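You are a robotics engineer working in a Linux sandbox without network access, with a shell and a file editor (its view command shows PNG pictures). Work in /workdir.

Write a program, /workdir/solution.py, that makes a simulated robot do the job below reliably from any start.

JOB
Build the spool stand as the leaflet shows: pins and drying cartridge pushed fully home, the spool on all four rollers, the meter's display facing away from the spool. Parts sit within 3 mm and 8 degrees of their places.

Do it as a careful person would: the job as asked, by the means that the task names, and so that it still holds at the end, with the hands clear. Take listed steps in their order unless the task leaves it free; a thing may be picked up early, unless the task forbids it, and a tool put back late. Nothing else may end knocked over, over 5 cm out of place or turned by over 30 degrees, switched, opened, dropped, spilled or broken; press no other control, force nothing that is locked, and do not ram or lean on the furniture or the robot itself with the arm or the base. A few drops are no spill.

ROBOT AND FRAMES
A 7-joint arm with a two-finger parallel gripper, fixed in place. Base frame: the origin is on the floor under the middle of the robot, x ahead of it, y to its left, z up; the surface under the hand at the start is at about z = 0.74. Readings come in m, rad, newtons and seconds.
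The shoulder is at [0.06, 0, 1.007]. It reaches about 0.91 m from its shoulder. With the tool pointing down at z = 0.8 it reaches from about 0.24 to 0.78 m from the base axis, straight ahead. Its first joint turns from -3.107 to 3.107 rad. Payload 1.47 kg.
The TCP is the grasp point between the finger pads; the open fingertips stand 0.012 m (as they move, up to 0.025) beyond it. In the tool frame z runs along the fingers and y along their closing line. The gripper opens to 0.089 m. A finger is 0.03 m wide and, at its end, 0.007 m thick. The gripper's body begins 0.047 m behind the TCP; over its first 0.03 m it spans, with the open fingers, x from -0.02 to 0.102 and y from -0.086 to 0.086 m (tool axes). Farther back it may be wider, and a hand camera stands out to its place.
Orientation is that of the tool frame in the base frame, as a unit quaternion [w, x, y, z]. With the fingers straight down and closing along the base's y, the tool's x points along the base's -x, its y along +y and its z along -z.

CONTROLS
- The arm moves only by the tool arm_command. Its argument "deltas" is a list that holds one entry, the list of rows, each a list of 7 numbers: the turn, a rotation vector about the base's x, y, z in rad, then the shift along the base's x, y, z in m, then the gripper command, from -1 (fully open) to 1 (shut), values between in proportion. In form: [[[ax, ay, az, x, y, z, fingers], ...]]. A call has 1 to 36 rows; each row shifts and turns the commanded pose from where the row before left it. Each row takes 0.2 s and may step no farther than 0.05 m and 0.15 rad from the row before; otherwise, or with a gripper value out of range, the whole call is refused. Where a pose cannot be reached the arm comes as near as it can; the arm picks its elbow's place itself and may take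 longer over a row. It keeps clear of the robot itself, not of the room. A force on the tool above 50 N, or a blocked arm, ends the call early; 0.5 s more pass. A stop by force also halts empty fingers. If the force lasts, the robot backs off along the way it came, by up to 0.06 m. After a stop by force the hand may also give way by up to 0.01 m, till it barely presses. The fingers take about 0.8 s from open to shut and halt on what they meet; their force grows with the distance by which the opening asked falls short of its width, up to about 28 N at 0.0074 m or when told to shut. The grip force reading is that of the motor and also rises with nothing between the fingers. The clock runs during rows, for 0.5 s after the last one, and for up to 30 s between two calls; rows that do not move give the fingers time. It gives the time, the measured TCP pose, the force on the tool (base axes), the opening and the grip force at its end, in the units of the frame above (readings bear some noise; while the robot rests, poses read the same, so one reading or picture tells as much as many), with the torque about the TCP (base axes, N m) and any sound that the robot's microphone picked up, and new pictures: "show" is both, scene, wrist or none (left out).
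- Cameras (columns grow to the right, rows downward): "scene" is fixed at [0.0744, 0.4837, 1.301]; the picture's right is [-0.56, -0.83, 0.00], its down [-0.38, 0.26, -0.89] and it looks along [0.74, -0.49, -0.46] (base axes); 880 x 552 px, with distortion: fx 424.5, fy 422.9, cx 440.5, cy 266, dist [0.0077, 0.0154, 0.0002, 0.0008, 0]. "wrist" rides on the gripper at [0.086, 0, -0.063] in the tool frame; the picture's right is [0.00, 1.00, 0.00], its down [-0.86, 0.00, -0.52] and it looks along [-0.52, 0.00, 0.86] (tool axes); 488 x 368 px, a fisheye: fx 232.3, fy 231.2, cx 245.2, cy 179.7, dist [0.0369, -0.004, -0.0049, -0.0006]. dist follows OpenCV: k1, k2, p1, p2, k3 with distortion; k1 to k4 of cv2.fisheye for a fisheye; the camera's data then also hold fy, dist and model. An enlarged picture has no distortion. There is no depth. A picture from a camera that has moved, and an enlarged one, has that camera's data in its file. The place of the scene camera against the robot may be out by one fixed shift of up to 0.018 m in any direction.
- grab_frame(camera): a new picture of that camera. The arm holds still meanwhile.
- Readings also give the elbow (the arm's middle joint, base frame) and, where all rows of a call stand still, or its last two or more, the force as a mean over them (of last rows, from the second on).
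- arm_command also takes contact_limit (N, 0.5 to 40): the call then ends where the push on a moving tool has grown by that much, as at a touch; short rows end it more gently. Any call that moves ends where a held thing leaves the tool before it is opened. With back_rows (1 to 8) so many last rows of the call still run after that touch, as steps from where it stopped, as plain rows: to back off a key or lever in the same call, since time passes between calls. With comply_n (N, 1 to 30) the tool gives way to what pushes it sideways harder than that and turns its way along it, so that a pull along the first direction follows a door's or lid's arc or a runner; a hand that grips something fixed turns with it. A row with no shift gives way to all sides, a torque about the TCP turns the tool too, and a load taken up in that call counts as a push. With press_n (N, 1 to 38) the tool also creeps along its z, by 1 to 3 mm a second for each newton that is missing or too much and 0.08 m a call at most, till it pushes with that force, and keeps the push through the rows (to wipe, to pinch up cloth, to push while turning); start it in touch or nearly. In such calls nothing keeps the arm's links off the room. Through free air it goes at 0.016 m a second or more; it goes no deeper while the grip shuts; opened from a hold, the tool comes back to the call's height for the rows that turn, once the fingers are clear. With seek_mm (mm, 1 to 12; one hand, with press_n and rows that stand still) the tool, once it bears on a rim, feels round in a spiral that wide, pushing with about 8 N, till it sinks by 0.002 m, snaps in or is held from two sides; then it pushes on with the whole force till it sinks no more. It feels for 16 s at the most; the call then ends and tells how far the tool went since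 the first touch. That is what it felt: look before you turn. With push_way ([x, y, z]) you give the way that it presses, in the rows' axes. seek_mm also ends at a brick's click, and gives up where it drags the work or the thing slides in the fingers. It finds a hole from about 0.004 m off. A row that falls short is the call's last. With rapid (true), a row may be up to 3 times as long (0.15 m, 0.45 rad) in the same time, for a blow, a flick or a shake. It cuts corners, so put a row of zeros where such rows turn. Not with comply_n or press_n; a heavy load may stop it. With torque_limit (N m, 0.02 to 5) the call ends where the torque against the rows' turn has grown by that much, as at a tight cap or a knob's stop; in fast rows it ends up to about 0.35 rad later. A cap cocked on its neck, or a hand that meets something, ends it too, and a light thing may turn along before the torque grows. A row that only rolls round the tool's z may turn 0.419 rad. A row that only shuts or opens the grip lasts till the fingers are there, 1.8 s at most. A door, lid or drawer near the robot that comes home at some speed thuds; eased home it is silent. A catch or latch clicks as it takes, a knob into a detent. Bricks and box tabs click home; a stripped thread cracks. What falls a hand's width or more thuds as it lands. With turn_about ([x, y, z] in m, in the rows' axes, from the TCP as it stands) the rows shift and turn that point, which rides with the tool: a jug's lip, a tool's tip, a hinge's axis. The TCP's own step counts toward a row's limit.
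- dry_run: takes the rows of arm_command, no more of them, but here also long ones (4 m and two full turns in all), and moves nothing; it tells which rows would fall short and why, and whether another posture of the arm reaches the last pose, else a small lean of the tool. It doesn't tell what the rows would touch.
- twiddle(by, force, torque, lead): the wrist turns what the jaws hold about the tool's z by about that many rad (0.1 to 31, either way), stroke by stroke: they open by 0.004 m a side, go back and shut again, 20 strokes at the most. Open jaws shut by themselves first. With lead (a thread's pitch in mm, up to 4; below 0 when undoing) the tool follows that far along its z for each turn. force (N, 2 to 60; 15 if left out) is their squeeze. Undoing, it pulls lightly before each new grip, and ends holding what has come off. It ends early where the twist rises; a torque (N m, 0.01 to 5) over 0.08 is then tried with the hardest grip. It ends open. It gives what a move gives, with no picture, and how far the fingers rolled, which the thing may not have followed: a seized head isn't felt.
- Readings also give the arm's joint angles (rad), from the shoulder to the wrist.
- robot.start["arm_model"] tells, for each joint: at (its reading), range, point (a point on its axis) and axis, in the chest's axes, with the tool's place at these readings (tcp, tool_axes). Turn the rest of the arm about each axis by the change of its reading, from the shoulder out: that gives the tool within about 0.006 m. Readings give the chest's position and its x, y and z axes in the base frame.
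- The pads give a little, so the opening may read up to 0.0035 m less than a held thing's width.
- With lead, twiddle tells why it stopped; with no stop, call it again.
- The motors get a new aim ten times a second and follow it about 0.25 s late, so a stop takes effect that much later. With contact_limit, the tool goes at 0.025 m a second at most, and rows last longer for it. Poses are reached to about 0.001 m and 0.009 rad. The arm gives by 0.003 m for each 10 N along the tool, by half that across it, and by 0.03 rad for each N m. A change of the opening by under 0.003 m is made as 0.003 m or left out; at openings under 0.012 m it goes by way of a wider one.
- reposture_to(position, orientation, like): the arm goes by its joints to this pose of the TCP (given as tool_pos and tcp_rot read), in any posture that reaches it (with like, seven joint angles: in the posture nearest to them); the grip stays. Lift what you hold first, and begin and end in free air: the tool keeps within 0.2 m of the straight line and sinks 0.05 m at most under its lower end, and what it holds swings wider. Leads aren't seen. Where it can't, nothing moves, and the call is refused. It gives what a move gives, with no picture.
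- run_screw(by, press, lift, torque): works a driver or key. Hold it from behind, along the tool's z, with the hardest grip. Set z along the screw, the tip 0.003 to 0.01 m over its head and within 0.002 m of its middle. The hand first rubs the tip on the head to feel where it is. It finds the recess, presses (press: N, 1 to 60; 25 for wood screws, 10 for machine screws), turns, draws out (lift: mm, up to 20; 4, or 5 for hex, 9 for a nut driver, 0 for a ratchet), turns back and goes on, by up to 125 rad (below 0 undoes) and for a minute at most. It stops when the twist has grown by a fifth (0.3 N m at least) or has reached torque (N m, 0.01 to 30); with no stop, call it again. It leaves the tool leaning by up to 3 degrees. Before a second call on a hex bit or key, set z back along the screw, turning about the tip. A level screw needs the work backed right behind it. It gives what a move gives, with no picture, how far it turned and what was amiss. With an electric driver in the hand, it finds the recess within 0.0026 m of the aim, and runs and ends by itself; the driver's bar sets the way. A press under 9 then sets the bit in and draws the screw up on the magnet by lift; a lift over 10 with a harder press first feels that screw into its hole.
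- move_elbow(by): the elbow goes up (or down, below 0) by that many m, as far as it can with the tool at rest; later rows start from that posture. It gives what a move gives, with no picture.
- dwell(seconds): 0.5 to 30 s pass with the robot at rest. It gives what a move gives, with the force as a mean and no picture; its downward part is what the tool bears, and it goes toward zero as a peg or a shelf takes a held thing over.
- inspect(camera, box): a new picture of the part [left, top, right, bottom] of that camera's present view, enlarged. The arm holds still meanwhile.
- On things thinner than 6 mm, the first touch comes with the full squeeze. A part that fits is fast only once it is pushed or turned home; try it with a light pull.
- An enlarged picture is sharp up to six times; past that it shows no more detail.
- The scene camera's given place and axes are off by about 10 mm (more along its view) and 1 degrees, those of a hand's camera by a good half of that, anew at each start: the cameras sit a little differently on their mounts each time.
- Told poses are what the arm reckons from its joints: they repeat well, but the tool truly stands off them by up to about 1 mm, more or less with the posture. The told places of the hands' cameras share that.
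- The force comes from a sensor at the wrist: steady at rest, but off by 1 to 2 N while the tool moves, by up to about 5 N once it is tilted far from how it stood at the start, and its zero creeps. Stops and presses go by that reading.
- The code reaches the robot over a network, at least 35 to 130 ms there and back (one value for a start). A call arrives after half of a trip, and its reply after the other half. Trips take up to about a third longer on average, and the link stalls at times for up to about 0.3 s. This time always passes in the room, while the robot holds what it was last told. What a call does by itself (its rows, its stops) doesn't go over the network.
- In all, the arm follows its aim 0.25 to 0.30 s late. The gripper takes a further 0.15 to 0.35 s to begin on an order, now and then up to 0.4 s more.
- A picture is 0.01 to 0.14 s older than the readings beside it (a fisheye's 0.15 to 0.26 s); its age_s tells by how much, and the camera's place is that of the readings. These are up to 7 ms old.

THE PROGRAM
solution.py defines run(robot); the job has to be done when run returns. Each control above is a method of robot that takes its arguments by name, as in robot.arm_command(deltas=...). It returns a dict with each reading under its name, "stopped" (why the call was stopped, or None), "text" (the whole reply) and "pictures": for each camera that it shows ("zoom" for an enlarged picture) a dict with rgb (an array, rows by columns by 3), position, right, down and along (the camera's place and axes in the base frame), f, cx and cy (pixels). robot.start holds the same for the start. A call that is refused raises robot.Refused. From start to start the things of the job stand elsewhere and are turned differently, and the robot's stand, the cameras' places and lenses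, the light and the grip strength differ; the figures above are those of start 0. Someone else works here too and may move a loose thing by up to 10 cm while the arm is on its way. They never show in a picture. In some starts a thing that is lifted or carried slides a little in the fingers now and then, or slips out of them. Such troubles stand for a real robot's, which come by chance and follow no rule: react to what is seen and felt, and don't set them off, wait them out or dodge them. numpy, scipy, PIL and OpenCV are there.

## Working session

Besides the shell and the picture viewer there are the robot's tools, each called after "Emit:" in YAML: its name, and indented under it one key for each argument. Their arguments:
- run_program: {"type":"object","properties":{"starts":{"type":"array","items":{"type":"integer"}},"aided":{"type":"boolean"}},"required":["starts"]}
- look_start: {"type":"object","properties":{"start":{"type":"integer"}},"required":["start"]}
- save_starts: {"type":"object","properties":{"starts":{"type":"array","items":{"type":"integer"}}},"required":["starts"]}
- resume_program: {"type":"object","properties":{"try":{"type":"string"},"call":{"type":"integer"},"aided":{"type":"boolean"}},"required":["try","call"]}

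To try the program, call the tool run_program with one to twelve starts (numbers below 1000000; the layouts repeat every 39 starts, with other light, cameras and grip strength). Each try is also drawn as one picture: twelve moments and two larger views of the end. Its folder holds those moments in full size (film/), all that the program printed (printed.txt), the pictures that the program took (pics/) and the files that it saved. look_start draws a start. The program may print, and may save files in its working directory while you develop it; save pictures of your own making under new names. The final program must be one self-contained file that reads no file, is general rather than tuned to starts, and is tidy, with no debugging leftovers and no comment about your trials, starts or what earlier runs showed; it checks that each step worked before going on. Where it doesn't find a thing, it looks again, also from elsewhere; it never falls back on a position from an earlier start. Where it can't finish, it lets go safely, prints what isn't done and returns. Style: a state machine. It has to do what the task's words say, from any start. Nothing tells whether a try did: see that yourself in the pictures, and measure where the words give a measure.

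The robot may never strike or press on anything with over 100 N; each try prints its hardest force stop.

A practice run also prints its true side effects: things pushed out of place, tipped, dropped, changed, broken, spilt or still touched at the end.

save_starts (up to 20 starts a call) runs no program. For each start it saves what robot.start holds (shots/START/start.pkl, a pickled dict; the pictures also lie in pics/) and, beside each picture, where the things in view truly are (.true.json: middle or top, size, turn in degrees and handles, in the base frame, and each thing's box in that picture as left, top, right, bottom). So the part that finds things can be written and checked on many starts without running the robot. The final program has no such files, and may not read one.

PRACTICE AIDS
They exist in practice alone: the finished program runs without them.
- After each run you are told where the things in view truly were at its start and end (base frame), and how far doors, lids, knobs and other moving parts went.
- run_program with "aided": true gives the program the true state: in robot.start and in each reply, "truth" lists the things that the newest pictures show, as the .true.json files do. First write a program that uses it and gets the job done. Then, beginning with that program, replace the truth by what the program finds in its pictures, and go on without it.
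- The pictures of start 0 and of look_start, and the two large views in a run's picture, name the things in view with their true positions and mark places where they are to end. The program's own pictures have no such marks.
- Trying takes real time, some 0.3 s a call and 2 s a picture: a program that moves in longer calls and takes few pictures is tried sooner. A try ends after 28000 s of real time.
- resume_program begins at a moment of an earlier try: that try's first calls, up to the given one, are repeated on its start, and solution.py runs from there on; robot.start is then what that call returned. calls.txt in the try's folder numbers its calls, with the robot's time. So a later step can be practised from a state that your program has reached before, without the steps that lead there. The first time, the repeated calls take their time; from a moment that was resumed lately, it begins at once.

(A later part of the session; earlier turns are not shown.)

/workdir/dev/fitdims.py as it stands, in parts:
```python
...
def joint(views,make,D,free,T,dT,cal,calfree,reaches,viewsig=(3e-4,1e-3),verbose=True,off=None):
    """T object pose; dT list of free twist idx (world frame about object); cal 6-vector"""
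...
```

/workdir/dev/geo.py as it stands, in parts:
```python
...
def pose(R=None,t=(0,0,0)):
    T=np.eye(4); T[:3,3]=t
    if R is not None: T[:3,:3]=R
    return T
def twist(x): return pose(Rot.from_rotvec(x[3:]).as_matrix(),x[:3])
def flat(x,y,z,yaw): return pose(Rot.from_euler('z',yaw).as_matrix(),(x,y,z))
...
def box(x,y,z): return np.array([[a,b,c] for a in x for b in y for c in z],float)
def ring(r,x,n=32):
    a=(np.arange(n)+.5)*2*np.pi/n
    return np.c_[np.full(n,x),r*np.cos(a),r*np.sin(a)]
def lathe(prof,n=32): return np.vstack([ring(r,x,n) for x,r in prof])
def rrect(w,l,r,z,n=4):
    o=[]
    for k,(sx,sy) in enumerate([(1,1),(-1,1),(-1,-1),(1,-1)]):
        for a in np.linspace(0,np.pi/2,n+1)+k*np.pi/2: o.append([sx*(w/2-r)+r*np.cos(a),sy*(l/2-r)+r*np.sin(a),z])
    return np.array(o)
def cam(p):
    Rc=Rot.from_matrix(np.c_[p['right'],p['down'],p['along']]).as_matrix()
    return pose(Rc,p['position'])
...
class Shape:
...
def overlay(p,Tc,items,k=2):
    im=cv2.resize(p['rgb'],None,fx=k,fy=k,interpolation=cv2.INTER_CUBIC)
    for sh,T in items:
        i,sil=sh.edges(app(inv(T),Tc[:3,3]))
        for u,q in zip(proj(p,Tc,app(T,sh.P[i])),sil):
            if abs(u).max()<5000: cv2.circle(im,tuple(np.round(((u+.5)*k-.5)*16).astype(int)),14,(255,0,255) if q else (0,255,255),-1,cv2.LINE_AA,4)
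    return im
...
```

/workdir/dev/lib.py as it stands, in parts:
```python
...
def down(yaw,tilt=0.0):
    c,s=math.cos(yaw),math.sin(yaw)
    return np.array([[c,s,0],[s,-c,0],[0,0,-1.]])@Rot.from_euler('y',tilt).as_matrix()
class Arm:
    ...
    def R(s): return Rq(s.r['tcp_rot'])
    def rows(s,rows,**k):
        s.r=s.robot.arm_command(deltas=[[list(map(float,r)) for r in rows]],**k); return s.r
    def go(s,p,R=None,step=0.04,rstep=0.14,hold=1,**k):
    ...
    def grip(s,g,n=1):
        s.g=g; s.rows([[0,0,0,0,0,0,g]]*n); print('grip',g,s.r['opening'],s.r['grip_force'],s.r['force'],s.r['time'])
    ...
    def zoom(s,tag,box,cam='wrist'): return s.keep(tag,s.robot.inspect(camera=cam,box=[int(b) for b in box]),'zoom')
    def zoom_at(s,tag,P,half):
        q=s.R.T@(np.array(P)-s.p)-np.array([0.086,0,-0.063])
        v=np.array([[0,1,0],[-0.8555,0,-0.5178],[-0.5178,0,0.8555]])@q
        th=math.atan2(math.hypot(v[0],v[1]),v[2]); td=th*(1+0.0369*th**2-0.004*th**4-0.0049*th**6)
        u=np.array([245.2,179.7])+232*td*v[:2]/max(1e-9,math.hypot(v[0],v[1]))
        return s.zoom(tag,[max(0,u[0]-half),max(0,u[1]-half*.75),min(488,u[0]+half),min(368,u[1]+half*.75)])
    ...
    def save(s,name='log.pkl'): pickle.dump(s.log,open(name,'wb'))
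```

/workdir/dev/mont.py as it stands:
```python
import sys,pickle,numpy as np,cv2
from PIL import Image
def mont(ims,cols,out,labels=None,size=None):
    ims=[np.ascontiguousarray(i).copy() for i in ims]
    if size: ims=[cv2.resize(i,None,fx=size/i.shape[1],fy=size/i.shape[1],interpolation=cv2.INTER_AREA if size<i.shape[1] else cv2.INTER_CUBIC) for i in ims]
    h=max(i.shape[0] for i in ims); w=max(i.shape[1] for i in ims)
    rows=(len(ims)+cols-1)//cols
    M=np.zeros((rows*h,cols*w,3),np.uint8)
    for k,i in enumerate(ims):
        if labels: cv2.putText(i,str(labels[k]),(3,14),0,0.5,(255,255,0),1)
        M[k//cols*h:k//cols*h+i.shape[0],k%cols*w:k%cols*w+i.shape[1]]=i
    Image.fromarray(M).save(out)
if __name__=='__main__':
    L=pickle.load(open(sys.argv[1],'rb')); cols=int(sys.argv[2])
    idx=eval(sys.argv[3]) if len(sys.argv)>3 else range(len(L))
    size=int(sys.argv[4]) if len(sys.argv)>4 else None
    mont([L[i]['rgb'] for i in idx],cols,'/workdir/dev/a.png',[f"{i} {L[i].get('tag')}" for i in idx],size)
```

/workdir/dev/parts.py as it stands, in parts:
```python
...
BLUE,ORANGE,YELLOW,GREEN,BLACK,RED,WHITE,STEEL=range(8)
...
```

View /workdir/dev/a.png

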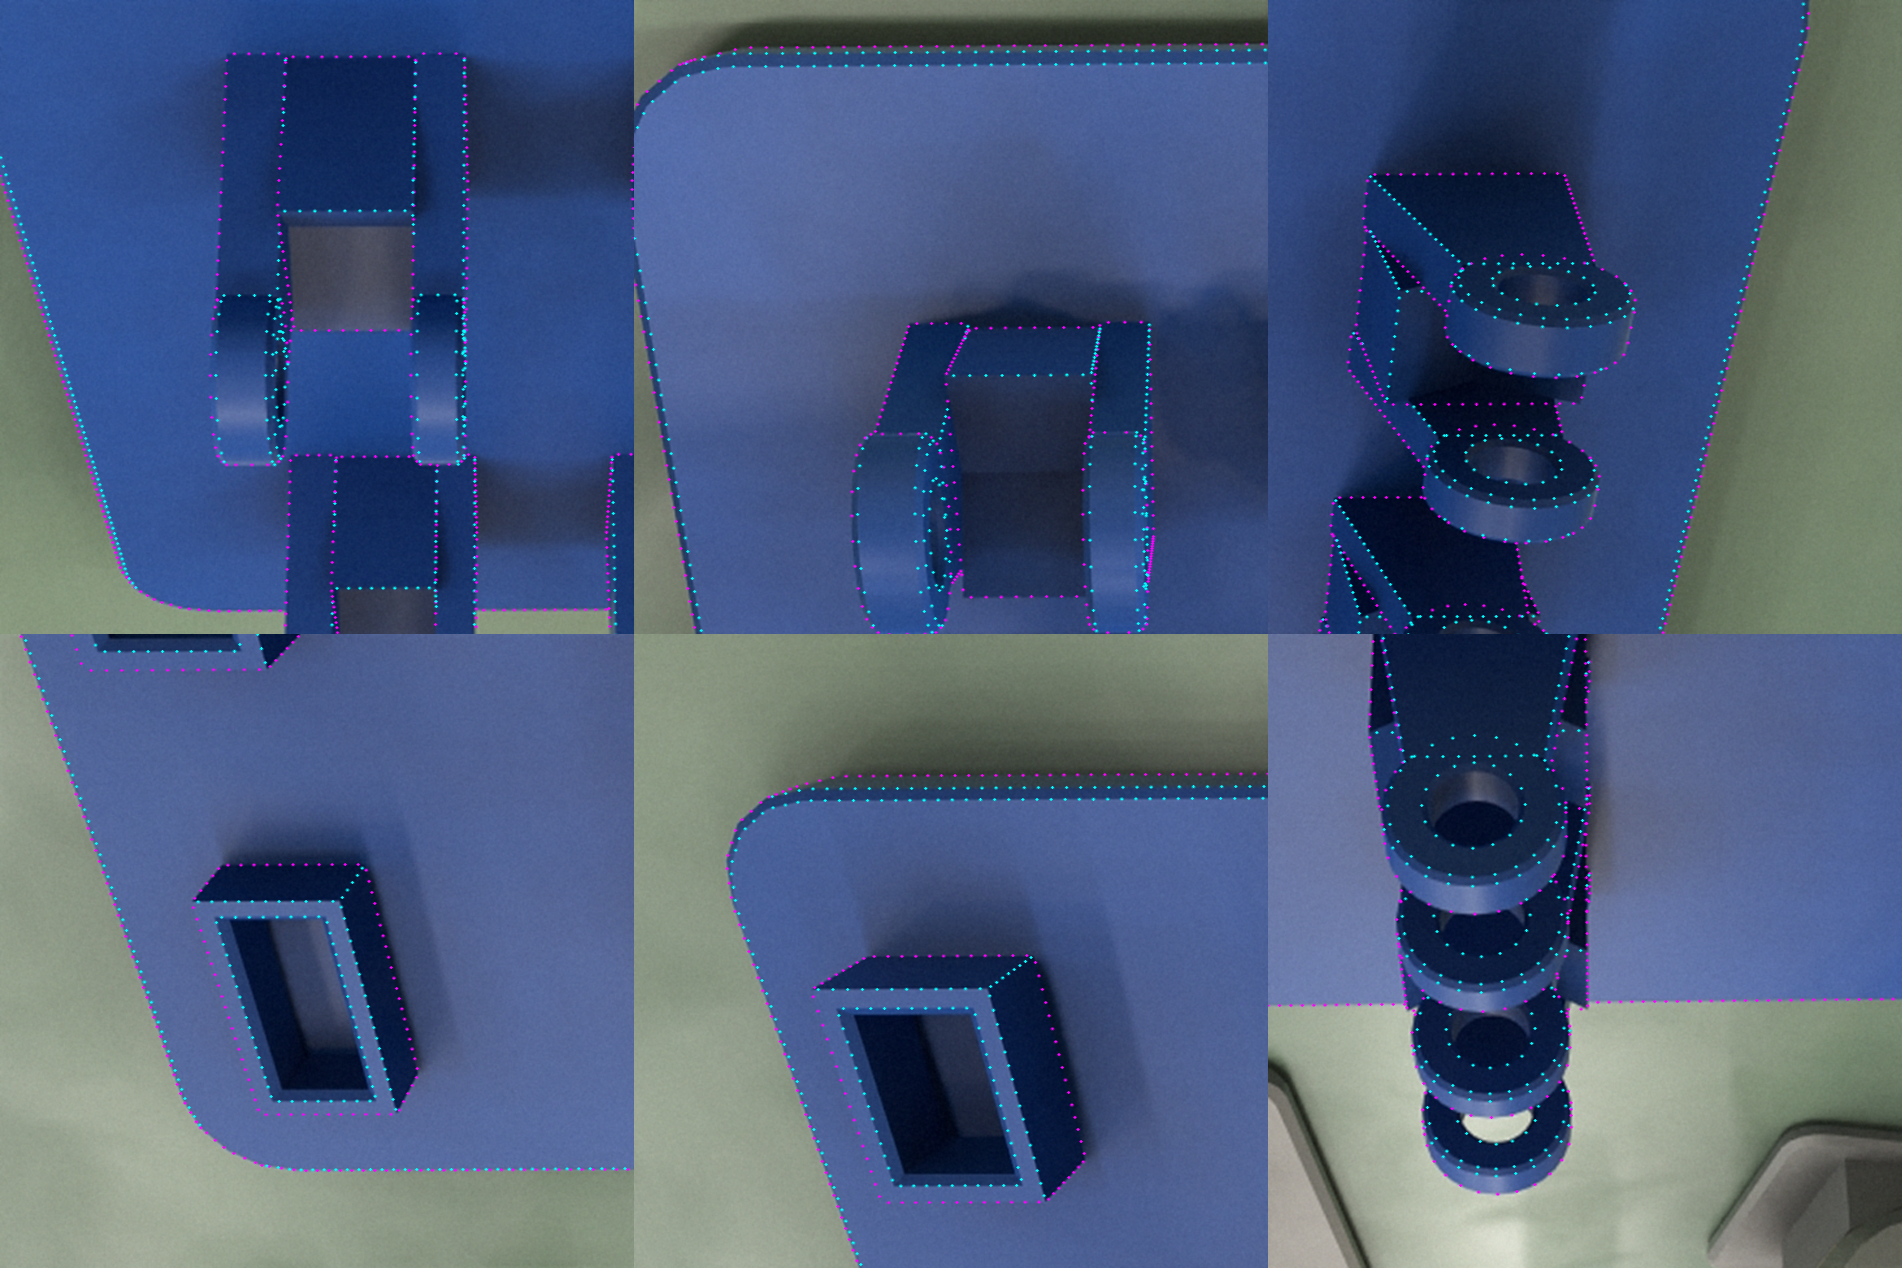

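```bash
cd /workdir/dev; cat >> parts.py <<'E'
DR=dict(R=15.,w=6.,f=4.8,g=2.8,r=12.5,rb=11.,ri=6.,rh=4.3)
def roller(d):
    g=type('o',(),d)
    S=[(ORANGE,lathe([(s*g.w,g.R),(s*g.f,g.R),(s*g.g,g.r)])) for s in(-1,1)]+[(ORANGE,lathe([(-g.g-.5,g.r),(g.g+.5,g.r)]))]
    return Shape(S,[(ring(r,s*g.w),(s,0,0)) for s in(-1,1) for r in(g.rb,g.ri)],1.)
DP=dict(R=8.,h=-5.,c=1.,c2=.6,r=4.,tl=2.,tr=2.,x0=-19.,x1=19.)
def pin(d):
    g=type('o',(),d)
    return Shape([(YELLOW,lathe([(g.x0,g.R-g.c),(g.x0+g.c,g.R),(g.h-g.c2,g.R),(g.h,g.R-g.c2)])),(STEEL,lathe([(g.h-1,g.r),(g.x1-g.tl,g.r),(g.x1,g.tr)]))],[],1.)
DC=dict(x0=-29.5,k=11.,f0=-13.5,f1=-10.5,R=29.,r=26.,x1=29.5,c=3.,cr=3.,kc=1.)
def cart(d):
    g=type('o',(),d)
    return Shape([(WHITE,lathe([(g.x0,g.k-g.kc),(g.x0+g.kc,g.k),(g.f0+1,g.k)])),(WHITE,lathe([(g.f0,g.R),(g.f1,g.R)])),(WHITE,lathe([(g.f1-1,g.r),(g.x1-g.c,g.r),(g.x1,g.r-g.cr)]))],[],1.5)
DG=dict(a=9.,b=6.,ze=62.5,R=11.,rh=5.,zt=56.,c=.6)
def guide(d):
    g=type('o',(),d); sw=lambda P:P[:,[1,0,2]]+[0,0,g.ze]
    return Shape([(GREEN,box((-g.a,g.a),(-g.b,g.b),(8,g.zt))),(GREEN,sw(lathe([(-g.b,g.R-g.c),(-g.b+g.c,g.R),(g.b-g.c,g.R),(g.b,g.R-g.c)])))],[(sw(ring(g.rh,s*g.b,16)),(0,s,0)) for s in(-1,1)])
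DM=dict(a=16.,b=7.,z0=10.,z1=32.,c=2.,ta=12.,tb=5.,da=12.5,d0=14.,d1=28.)
def meter(d):
    g=type('o',(),d); c=g.c
    body=np.vstack([box((-g.a,g.a),(-g.b+c,g.b-c),(g.z0+c,g.z1-c)),box((-g.a+c,g.a-c),(-g.b,g.b),(g.z0+c,g.z1-c)),box((-g.a+c,g.a-c),(-g.b+c,g.b-c),(g.z0,g.z1))])
    return Shape([(BLACK,body),(BLACK,box((-g.ta,g.ta),(-g.tb,g.tb),(0,g.z0+1)))],[(np.array([[-g.da,-g.b-.3,g.d0],[g.da,-g.b-.3,g.d0],[g.da,-g.b-.3,g.d1],[-g.da,-g.b-.3,g.d1]]),(0,-1,0))],1.)
DS=dict(R=70.,w=22.,wi=19.,r=61.,rb=27.,c=.5)
def spool(d):
    g=type('o',(),d)
    return Shape([(BLACK,lathe([(s*g.w,g.R-g.c),(s*(g.w-g.c),g.R),(s*(g.wi+g.c),g.R),(s*g.wi,g.R-g.c)],48)) for s in(-1,1)]+[(RED,lathe([(-g.wi-1,g.r),(g.wi+1,g.r)],48))],[(ring(g.rb,s*g.w),(s,0,0)) for s in(-1,1)],3.)
E
cat > t3.py <<'E'
from fitdims import *
L=pickle.load(open('/workdir/runs/008_start0/log.pkl','rb'))
_,_,cal,_=pickle.load(open('/workdir/dev/s3.pkl','rb'))
r=np.radians; ims=[]; out={}
for tag,make,D,T,fixed,pick in[('roller',roller,DR,flat(.387,-.194,.764,r(92)),['w'],[0,3,6]),('pin',pin,DP,flat(.389,-.263,.764,r(92)),['x0'],[0,4,6]),('cart',cart,DC,flat(.505,-.227,.776,r(73)),['x0'],[0,1,2]),
   ('guide',guide,DG,flat(.441,-.385,.745,r(-79)),['zt'],[0,1,4]),('meter',meter,DM,flat(.6,-.402,.74,r(-148)),['z1'],[0,2,4]),('spool',spool,DS,flat(.6,.188,.828,r(-91)),[],[0,2,3])]:
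    V=[p for p in L if p['tag']==tag]
    D,T,_,off=joint(V,make,D,[],T,[0,1,2,5],cal,False,[3,2,2,1.5,1.5,1],viewsig=(4e-4,1.5e-3),verbose=False)
    D,T,_,off=joint(V,make,D,[k for k in D if k not in fixed],T,[0,1,2,3,4,5] if tag in('guide','meter') else [0,1,2,5],cal,False,[1.5,1.5,1,1,1,1,.7,.7,.7,.5,.5,.5],viewsig=(4e-4,1.5e-3),off=off,verbose=False)
    print(tag,{k:round(float(v),2) for k,v in D.items()},np.round(T[:3,3],4),np.round(Rot.from_matrix(T[:3,:3]).as_euler('xyz',True),2),np.abs(off[:,:3]).max())
    sh=make(D); ims+=[overlay(V[i],cam(V[i])@twist(cal)@twist(off[i]),[(sh,T)],1) for i in pick]; out[tag]=D
mont(ims,6,'a.png',size=330); pickle.dump((out,ims),open('s4.pkl','wb'))
E
time python3 t3.py
```

```text
roller {'R': 14.97, 'w': 6.0, 'f': 4.77, 'g': 2.99, 'r': 12.49, 'rb': 10.89, 'ri': 6.0, 'rh': 4.3} [ 0.3869 -0.1945  0.7637] [ 0.   0.  91.9] 0.0004655997175650687
pin {'R': 7.95, 'h': -5.99, 'c': 0.98, 'c2': 0.5, 'r': 3.95, 'tl': 2.03, 'tr': 1.88, 'x0': -19.0, 'x1': 19.03} [ 0.3891 -0.2641  0.7639] [-0.   0.  91.9] 0.0002334914701367907
cart {'x0': -29.5, 'k': 10.98, 'f0': -13.52, 'f1': -10.37, 'R': 28.94, 'r': 25.0, 'x1': 29.45, 'c': 3.0, 'cr': 2.99, 'kc': 0.0} [ 0.5048 -0.2281  0.7759] [-0.    0.   73.16] 0.0008422031209365457
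guide {'a': 8.99, 'b': 5.46, 'ze': 63.14, 'R': 10.88, 'rh': 5.0, 'zt': 56.0, 'c': -0.0} [ 0.4421 -0.3866  0.7448] [  0.67  -0.12 -78.85] 0.00038085060461457674
meter {'a': 15.97, 'b': 7.02, 'z0': 8.54, 'z1': 32.0, 'c': 2.0, 'ta': 11.96, 'tb': 4.89, 'da': 12.01, 'd0': 13.93, 'd1': 27.99} [ 0.6002 -0.403   0.7403] [ 9.0000e-02  4.0000e-02 -1.4798e+02] 0.0007347241531597239
spool {'R': 69.89, 'w': 21.64, 'wi': 19.7, 'r': 60.02, 'rb': 26.35, 'c': 0.14} [0.5999 0.188  0.8275] [ -0.    -0.   -89.27] 0.00017883567902204147
real	0m6.661s
user	0m9.697s
sys	0m0.104s
```

View /workdir/dev/a.png

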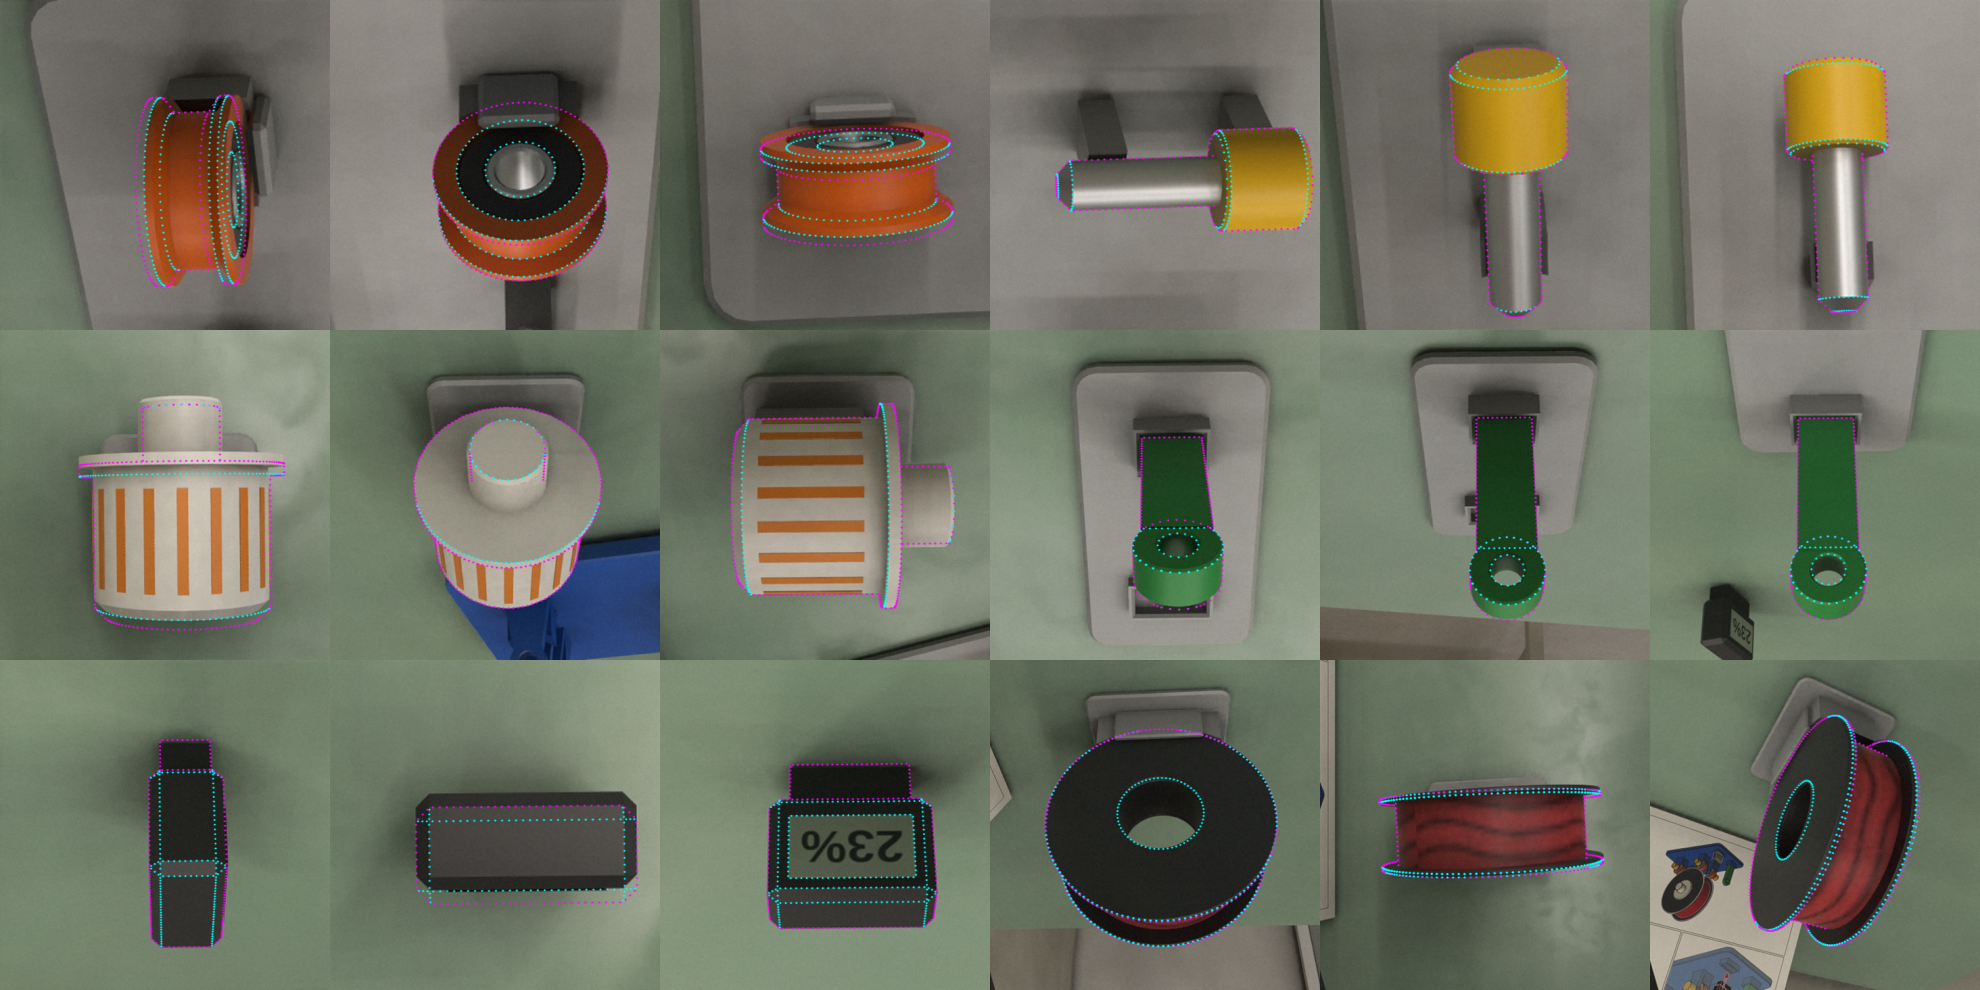

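```bash
cd /workdir
cat > solution.py <<'E'
import sys,os,time
sys.path.insert(0,'/workdir/dev')
from lib import *
def run(robot):
    a=Arm(robot)
    sc=robot.start['pictures']['scene']
    def zs(tag,P,half):
        d=np.array(P)-sc['position']; z=d@sc['along']; u=sc['cx']+sc['f']*(d@sc['right'])/z; v=sc['cy']+sc['f']*(d@sc['down'])/z
        a.zoom(tag,[u-half*1.6,v-half,u+half*1.6,v+half],'scene')
    a.go([0.40,0.2,1.2],down(2.0))
    P=np.array([0.40,0.265,1.25])
    az=math.atan2(P[1]-0.4837,P[0]-0.0744)
    for yaw in (az+np.pi/2,az):
        a.go(P,down(yaw))
        for g in (-1,0.0,0.64):
            a.grip(g); zs('wide',P+[0,0,0.05],120); zs('tip',P+[0,0,0.01],55)
    a.go([0.45,0.0,1.0],down(0.0))
    for g in (-1,-0.75,-0.5,-0.25,0,0.33,0.64,0.9):
        a.grip(g); w=(1-g)*0.0222
        for s in(-1,1): a.zoom_at('f',a.p+a.R@[0.005,s*(w+0.004),0.008],45)
    a.go([0.48,0.10,0.85],down(0.0))
    for g in (-1,-0.5,0,0.64,1):
        a.grip(g); a.go([0.48,0.10,0.772])
        r=a.rows([[0,0,0,0,0,-0.002,g]]*14,contact_limit=3); print('touch',g,r['text'])
        a.go([0.48,0.10,0.78])
    a.save()
E
```

```text
(no output)
```

Emit:
run_program:
  starts: [0]

```text
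start 0: the program crashed; ended at 6 s after 4 calls; force stops 0; side effects: none; picture: runs/009_start0/film.png
truly, at the start (base frame, m): roller stand base middle [0.468, -0.073, 0.766], turned -93.0 degrees; orange roller middle [0.33, 0.058, 0.764], turned 1.0 degrees; yellow axle pin middle [0.329, 0.127, 0.764], turned 91.0 degrees; orange roller middle [0.386, 0.058, 0.764], turned 1.0 degrees; yellow axle pin middle [0.385, 0.127, 0.764], turned 91.0 degrees; orange roller middle [0.331, -0.196, 0.764], turned 2.0 degrees; yellow axle pin middle [0.333, -0.265, 0.764], turned 92.0 degrees; orange roller middle [0.387, -0.194, 0.764], turned 2.0 degrees; yellow axle pin middle [0.389, -0.263, 0.764], turned 92.0 degrees; small red spool middle [0.6, 0.188, 0.828], turned -91.0 degrees; white drying cartridge middle [0.505, -0.227, 0.776], turned 73.0 degrees; green filament guide middle [0.441, -0.385, 0.782], turned -79.0 degrees; damp meter middle [0.6, -0.402, 0.756], turned -148.0 degrees; roller holder middle [0.358, 0.098, 0.751], turned -89.0 degrees; cartridge rest middle [0.506, -0.223, 0.748], turned -107.0 degrees; spool chock middle [0.6, 0.188, 0.756], turned -88.0 degrees
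truly, at the end (base frame, m): roller stand base middle [0.468, -0.073, 0.766], turned -93.0 degrees; orange roller middle [0.33, 0.058, 0.764], turned 1.0 degrees; yellow axle pin middle [0.329, 0.127, 0.764], turned 91.0 degrees; orange roller middle [0.386, 0.058, 0.764], turned 1.0 degrees; yellow axle pin middle [0.385, 0.127, 0.764], turned 91.0 degrees; orange roller middle [0.331, -0.196, 0.764], turned 2.0 degrees; yellow axle pin middle [0.333, -0.265, 0.764], turned 92.0 degrees; orange roller middle [0.387, -0.194, 0.764], turned 2.0 degrees; yellow axle pin middle [0.389, -0.263, 0.764], turned 92.0 degrees; small red spool middle [0.6, 0.188, 0.828], turned -91.0 degrees; white drying cartridge middle [0.505, -0.227, 0.776], turned 73.0 degrees; green filament guide middle [0.441, -0.385, 0.782], turned -79.0 degrees; damp meter middle [0.6, -0.402, 0.756], turned -148.0 degrees
go [0.4 0.2 1.2] err [-0.1  0.4 -0.2] [-0.0005 -0.0044  0.0055] None [0.0, 0.0, -0.3] [1.36, -0.253, -0.66, 1.562, -0.161, 1.777, -1.323] t 2.6
go [0.4   0.265 1.25 ] err [-0.2  0.9  0.1] [ 0.0036 -0.0026 -0.0028] None [0.2, 0.1, 0.0] [1.243, 0.052, -0.618, 1.148, 0.035, 1.946, -0.337] t 5.1
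grip -1 0.0888 0.0 [0.2, 0.2, -0.1] 5.9
Traceback (most recent call last):
  File "solution.py", line 16, in run
    a.grip(g); zs('wide',P+[0,0,0.05],120); zs('tip',P+[0,0,0.01],55)
               ~~^^^^^^^^^^^^^^^^^^^^^^^^^
  File "solution.py", line 9, in zs
    a.zoom(tag,[u-half*1.6,v-half,u+half*1.6,v+half],'scene')
    ~~~~~~^^^^^^^^^^^^^^^^^^^^^^^^^^^^^^^^^^^^^^^^^^^^^^^^^^^
  File "/workdir/dev/lib.py", line 32, in zoom
    def zoom(s,tag,box,cam='wrist'): return s.keep(tag,s.robot.inspect(camera=cam,box=[int(b) for b in box]),'zoom')
                                                       ~~~~~~~~~~~~~~~^^^^^^^^^^^^^^^^^^^^^^^^^^^^^^^^^^^^^^
Refused: -73 is not a number from 0 to 552
```

```bash
cd /workdir; sed -i "s/a.zoom(tag,\[u-half\*1.6,v-half,u+half\*1.6,v+half\],'scene')/a.zoom(tag,[max(0,u-half*1.6),max(0,v-half),min(880,u+half*1.6),min(552,v+half)],'scene')/; s/P=np.array(\[0.40,0.265,1.25\])/P=np.array([0.40,0.265,1.2])/" solution.py
```

```text
(no output)
```

Emit:
run_program:
  starts: [0]

```text
start 0: the program ran to its end; ended at 65 s after 67 calls; force stops 0; side effects: none; picture: runs/010_start0/film.png
truly, at the start (base frame, m): roller stand base middle [0.468, -0.073, 0.766], turned -93.0 degrees; orange roller middle [0.33, 0.058, 0.764], turned 1.0 degrees; yellow axle pin middle [0.329, 0.127, 0.764], turned 91.0 degrees; orange roller middle [0.386, 0.058, 0.764], turned 1.0 degrees; yellow axle pin middle [0.385, 0.127, 0.764], turned 91.0 degrees; orange roller middle [0.331, -0.196, 0.764], turned 2.0 degrees; yellow axle pin middle [0.333, -0.265, 0.764], turned 92.0 degrees; orange roller middle [0.387, -0.194, 0.764], turned 2.0 degrees; yellow axle pin middle [0.389, -0.263, 0.764], turned 92.0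 degrees; small red spool middle [0.6, 0.188, 0.828], turned -91.0 degrees; white drying cartridge middle [0.505, -0.227, 0.776], turned 73.0 degrees; green filament guide middle [0.441, -0.385, 0.782], turned -79.0 degrees; damp meter middle [0.6, -0.402, 0.756], turned -148.0 degrees; roller holder middle [0.358, 0.098, 0.751], turned -89.0 degrees; cartridge rest middle [0.506, -0.223, 0.748], turned -107.0 degrees; spool chock middle [0.6, 0.188, 0.756], turned -88.0 degrees
truly, at the end (base frame, m): roller stand base middle [0.468, -0.073, 0.766], turned -93.0 degrees; orange roller middle [0.33, 0.058, 0.764], turned 1.0 degrees; yellow axle pin middle [0.329, 0.127, 0.764], turned 91.0 degrees; orange roller middle [0.386, 0.058, 0.764], turned 1.0 degrees; yellow axle pin middle [0.385, 0.127, 0.764], turned 91.0 degrees; orange roller middle [0.331, -0.196, 0.764], turned 2.0 degrees; yellow axle pin middle [0.333, -0.265, 0.764], turned 92.0 degrees; orange roller middle [0.387, -0.194, 0.764], turned 2.0 degrees; yellow axle pin middle [0.389, -0.263, 0.764], turned 92.0 degrees; small red spool middle [0.6, 0.188, 0.828], turned -91.0 degrees; white drying cartridge middle [0.505, -0.227, 0.776], turned 73.0 degrees; green filament guide middle [0.441, -0.385, 0.782], turned -79.0 degrees; damp meter middle [0.6, -0.402, 0.756], turned -148.0 degrees; roller holder middle [0.358, 0.098, 0.751], turned -89.0 degrees; spool chock middle [0.6, 0.188, 0.756], turned -88.0 degrees; cartridge rest middle [0.506, -0.223, 0.748], turned -107.0 degrees
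1, 0.0993, 0.7641]
tcp_rot: [0.0, 1.0, 0.002, -0.003]
force: [-0.7, 0.3, 0.7]
moment: [-0.03, -0.05, -0.01]
opening: 0.0449
grip_force: 0.0
joint angles: [1.119, 0.412, -0.85, 2.358, 0.578, 0.586, -0.19]
elbow: [0.16, 0.1171, 1.262]
joints allow a turn about the tool's z of: [3.665, -3.316]
chest position: [-0.0, 0.0, 1.007]
chest axes: [[1.0, 0.0, 0.0], [0.0, 1.0, 0.0], [0.0, 0.0, 1.0]]
stopped in row 6: the force on the tool changed by as much as was asked; the commanded pose now lies on the row's line, as far along as the tool got
go [0.48 0.1  0.78] err [-0.7  0.5  0.2] [ 0.002  0.    -0.   ] None [-0.3, 0.4, 0.1] [1.166, 0.363, -0.906, 2.363, 0.51, 0.614, -0.14] t 54.4
grip 0.64 0.0156 0.0 [-0.3, 0.3, 0.0] 55.9
go [0.48  0.1   0.772] err [ 0.5 -0.1 -0.9] [-0.002 -0.     0.   ] None [-0.1, 0.1, 0.1] [1.134, 0.391, -0.869, 2.358, 0.546, 0.6, -0.168] t 57.0
touch 0.64 time: 58.6
tool_pos: [0.4806, 0.0997, 0.7657]
tcp_rot: [0.0, 1.0, 0.002, -0.003]
force: [-0.5, 0.3, 0.6]
moment: [-0.04, -0.02, 0.0]
opening: 0.0156
grip_force: 0.0
joint angles: [1.115, 0.405, -0.848, 2.356, 0.565, 0.588, -0.182]
elbow: [0.1599, 0.115, 1.2631]
joints allow a turn about the tool's z of: [3.665, -3.316]
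chest position: [-0.0, 0.0, 1.007]
chest axes: [[1.0, 0.0, 0.0], [0.0, 1.0, 0.0], [0.0, 0.0, 1.0]]
stopped in row 5: the force on the tool changed by as much as was asked; the commanded pose now lies on the row's line, as far along as the tool got
go [0.48 0.1  0.78] err [-0.6  0.4 -0.7] [ 0.002  0.    -0.   ] None [-0.2, 0.4, -0.2] [1.157, 0.361, -0.895, 2.365, 0.508, 0.611, -0.138] t 59.6
grip 1 0.0 23.4 [-0.3, 0.4, 0.0] 60.9
go [0.48  0.1   0.772] err [ 0.6 -0.3  0.5] [-0.002 -0.     0.   ] None [-0.5, 0.4, -0.2] [1.133, 0.384, -0.869, 2.36, 0.534, 0.6, -0.159] t 62.0
touch 1 time: 63.8
tool_pos: [0.4802, 0.1001, 0.7649]
tcp_rot: [0.0, 1.0, 0.002, -0.003]
force: [-0.5, 0.2, 0.5]
moment: [-0.03, -0.02, 0.0]
opening: 0.0
grip_force: 22.5
joint angles: [1.108, 0.403, -0.84, 2.358, 0.564, 0.585, -0.178]
elbow: [0.161, 0.1141, 1.263]
joints allow a turn about the tool's z of: [3.665, -3.316]
chest position: [-0.0, 0.0, 1.007]
chest axes: [[1.0, 0.0, 0.0], [0.0, 1.0, 0.0], [0.0, 0.0, 1.0]]
stopped in row 6: the force on the tool changed by as much as was asked; the commanded pose now lies on the row's line, as far along as the tool got
go [0.48 0.1  0.78] err [-0.1  0.  -0.6] [ 0.002  0.    -0.   ] None [-0.2, 0.2, -0.2] [1.147, 0.36, -0.888, 2.363, 0.503, 0.611, -0.136] t 64.8
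```

```bash
cd /workdir; grep -A1 '^touch' runs/010_start0/printed.txt | grep -v '^--' | paste - -; python3 dev/mont.py runs/010_start0/log.pkl 3 "[0,2,4,1,3,5,6,7,11]" 620
```

```text
touch -1 time: 42.4	tool_pos: [0.4806, 0.1003, 0.7527]
touch -0.5 time: 48.0	tool_pos: [0.48, 0.0995, 0.7599]
touch 0 time: 53.4	tool_pos: [0.4801, 0.0993, 0.7641]
touch 0.64 time: 58.6	tool_pos: [0.4806, 0.0997, 0.7657]
touch 1 time: 63.8	tool_pos: [0.4802, 0.1001, 0.7649]
```

View /workdir/dev/a.png

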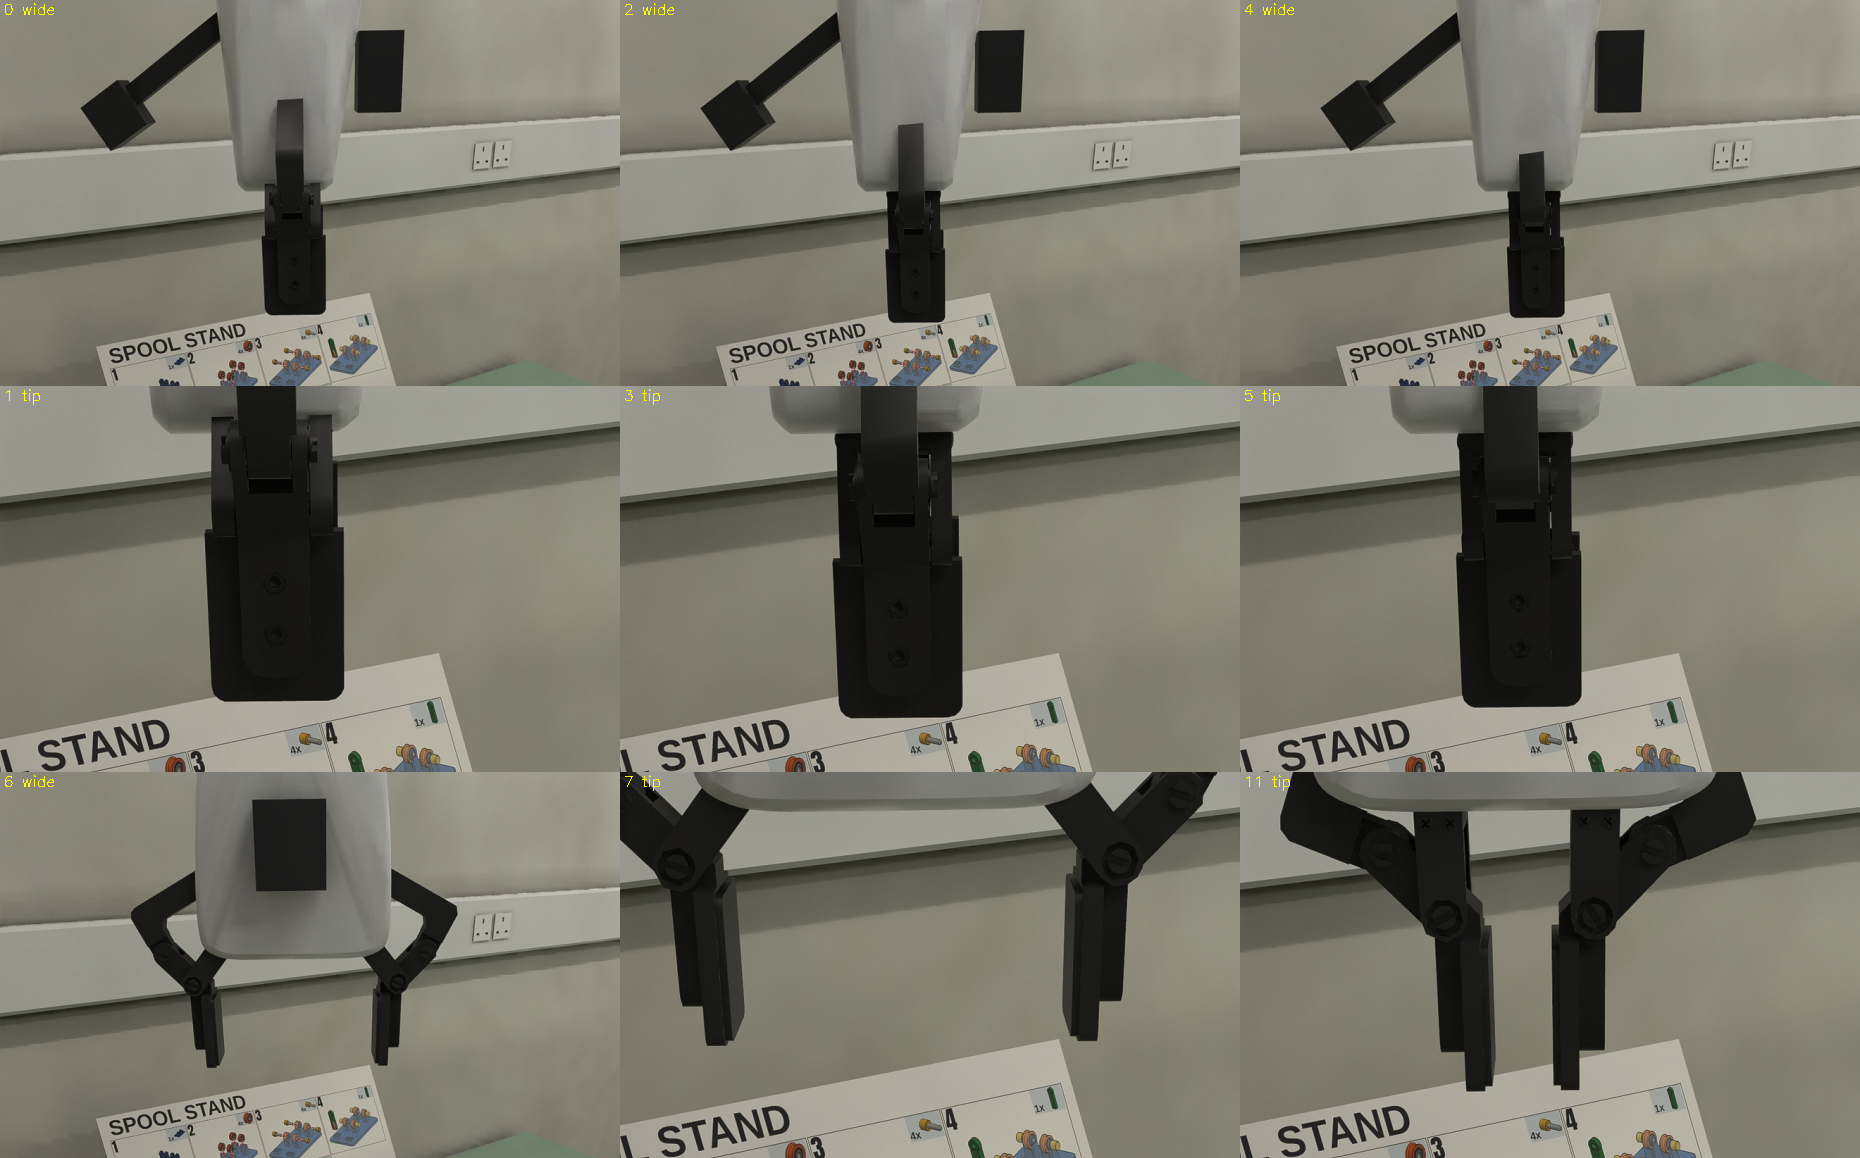

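```bash
cd /workdir/dev; cat > t4.py <<'E'
from fitdims import *
A=[]
for r in('007','008','010'):
    A+=[p for p in pickle.load(open(f'/workdir/runs/{r}_start0/log.pkl','rb')) if p['rgb'].shape[1]==488]
Rm=Rot.from_matrix([p['tR'].T@cam(p)[:3,:3] for p in A]); m=Rm.mean(); print(np.round(m.as_matrix().T,5), np.std((m.inv()*Rm).as_rotvec(),0))
Rm=m.as_matrix(); t=np.array([(cam(p)[:3,:3]@Rm.T).T@(p['position']-p['tp']) for p in A]); print(t.mean(0),t.std(0))
a=math.atan2(-Rm[0,2],Rm[2,2]); print(a,np.degrees(a))
MOUNT=pose(np.array([[0,-math.cos(a),-math.sin(a)],[1,0,0],[0,-math.sin(a),math.cos(a)]]),[0.0862,0,-0.0638])
L=pickle.load(open('/workdir/runs/010_start0/log.pkl','rb'))[12:]
_,_,cal,_=pickle.load(open('/workdir/dev/s3.pkl','rb'))
DF=dict(a=15.,t=6.5,l=39.,r=3.,tip=0.,y=0.,bt=12.5,bz=6.,bw=8.,pt=2.)
def tipz(w): return 12.3-42.04+math.sqrt(55**2-(35.465-(88.8-w)/2)**2)
ims=[]
for k in range(0,16,2):
    w=L[k]['opening']*1e3
    def fingers(d):
        g=type('o',(),d); z=tipz(w)+g.tip; S=[]
        for s in(-1,1):
            y=w/2+g.y; o=rrect(2*g.a,g.l,g.r,0,3)
            S.append((BLACK,np.vstack([np.c_[o[:,0],np.full(len(o),s*yy),o[:,1]+z-g.l/2] for yy in(y,y+g.t)])))
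            S.append((BLACK,box((-g.bw,g.bw),(s*(y+g.t-1),s*(y+g.bt)),(z-g.l,z-g.bz))))
        return Shape(S,[],1.)
    V=[]
    for p in L[k:k+2]:
        q=dict(p); q.update(position=MOUNT[:3,3],right=MOUNT[:3,0],down=MOUNT[:3,1],along=MOUNT[:3,2]); V.append(q)
    D,T,_,off=joint(V,fingers,DF,['tip','y','t','bt','bz'],np.eye(4),[1],cal,False,[1.5,1,1,1,.7,.7,.5,.5],viewsig=(1e-6,1e-6),verbose=False)
    print(round(w,1),{k:round(float(v),2) for k,v in D.items()},np.round(T[:3,3]*1e3,2))
    ims+=[overlay(p,cam(p)@twist(cal),[(fingers(D),T)],1) for p in V]
mont([ims[i] for i in(0,1,4,5,10,11,14,15)],4,'a.png')
E
python3 t4.py
```

```text
[[ 2.4000e-04  1.0000e+00 -1.8000e-04]
 [-8.5604e-01  1.1000e-04 -5.1691e-01]
 [-5.1691e-01  2.8000e-04  8.5604e-01]] [0.00085365 0.00089185 0.00051386]
[ 0.08613297  0.00011074 -0.06374071] [0.00043328 0.00036525 0.00020081]
0.5432392296371978 31.125315124149584
88.8 {'a': 15.0, 't': 6.36, 'l': 39.0, 'r': 3.0, 'tip': -0.45, 'y': 0.19, 'bt': 12.12, 'bz': 5.05, 'bw': 8.0, 'pt': 2.0} [-0.    0.12 -0.  ]
78.0 {'a': 15.0, 't': 6.47, 'l': 39.0, 'r': 3.0, 'tip': -0.42, 'y': 0.07, 'bt': 12.29, 'bz': 5.92, 'bw': 8.0, 'pt': 2.0} [-0.   0.1 -0. ]
66.8 {'a': 15.0, 't': 6.4, 'l': 39.0, 'r': 3.0, 'tip': -0.46, 'y': 0.17, 'bt': 12.13, 'bz': 5.56, 'bw': 8.0, 'pt': 2.0} [-0.    0.08 -0.  ]
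55.9 {'a': 15.0, 't': 6.67, 'l': 39.0, 'r': 3.0, 'tip': -0.52, 'y': 0.06, 'bt': 12.7, 'bz': 5.57, 'bw': 8.0, 'pt': 2.0} [-0.    0.06 -0.  ]
43.9 {'a': 15.0, 't': 6.49, 'l': 39.0, 'r': 3.0, 'tip': -0.16, 'y': 0.13, 'bt': 12.26, 'bz': 5.75, 'bw': 8.0, 'pt': 2.0} [-0.    0.07 -0.  ]
30.0 {'a': 15.0, 't': 6.67, 'l': 39.0, 'r': 3.0, 'tip': -0.12, 'y': 0.06, 'bt': 12.46, 'bz': 5.4, 'bw': 8.0, 'pt': 2.0} [-0.    0.03 -0.  ]
16.1 {'a': 15.0, 't': 7.18, 'l': 39.0, 'r': 3.0, 'tip': 0.41, 'y': -0.02, 'bt': 12.62, 'bz': 4.72, 'bw': 8.0, 'pt': 2.0} [-0.    0.05  0.  ]
4.0 {'a': 15.0, 't': 7.11, 'l': 39.0, 'r': 3.0, 'tip': 0.42, 'y': 0.04, 'bt': 12.55, 'bz': 6.76, 'bw': 8.0, 'pt': 2.0} [-0.    0.07  0.  ]
```

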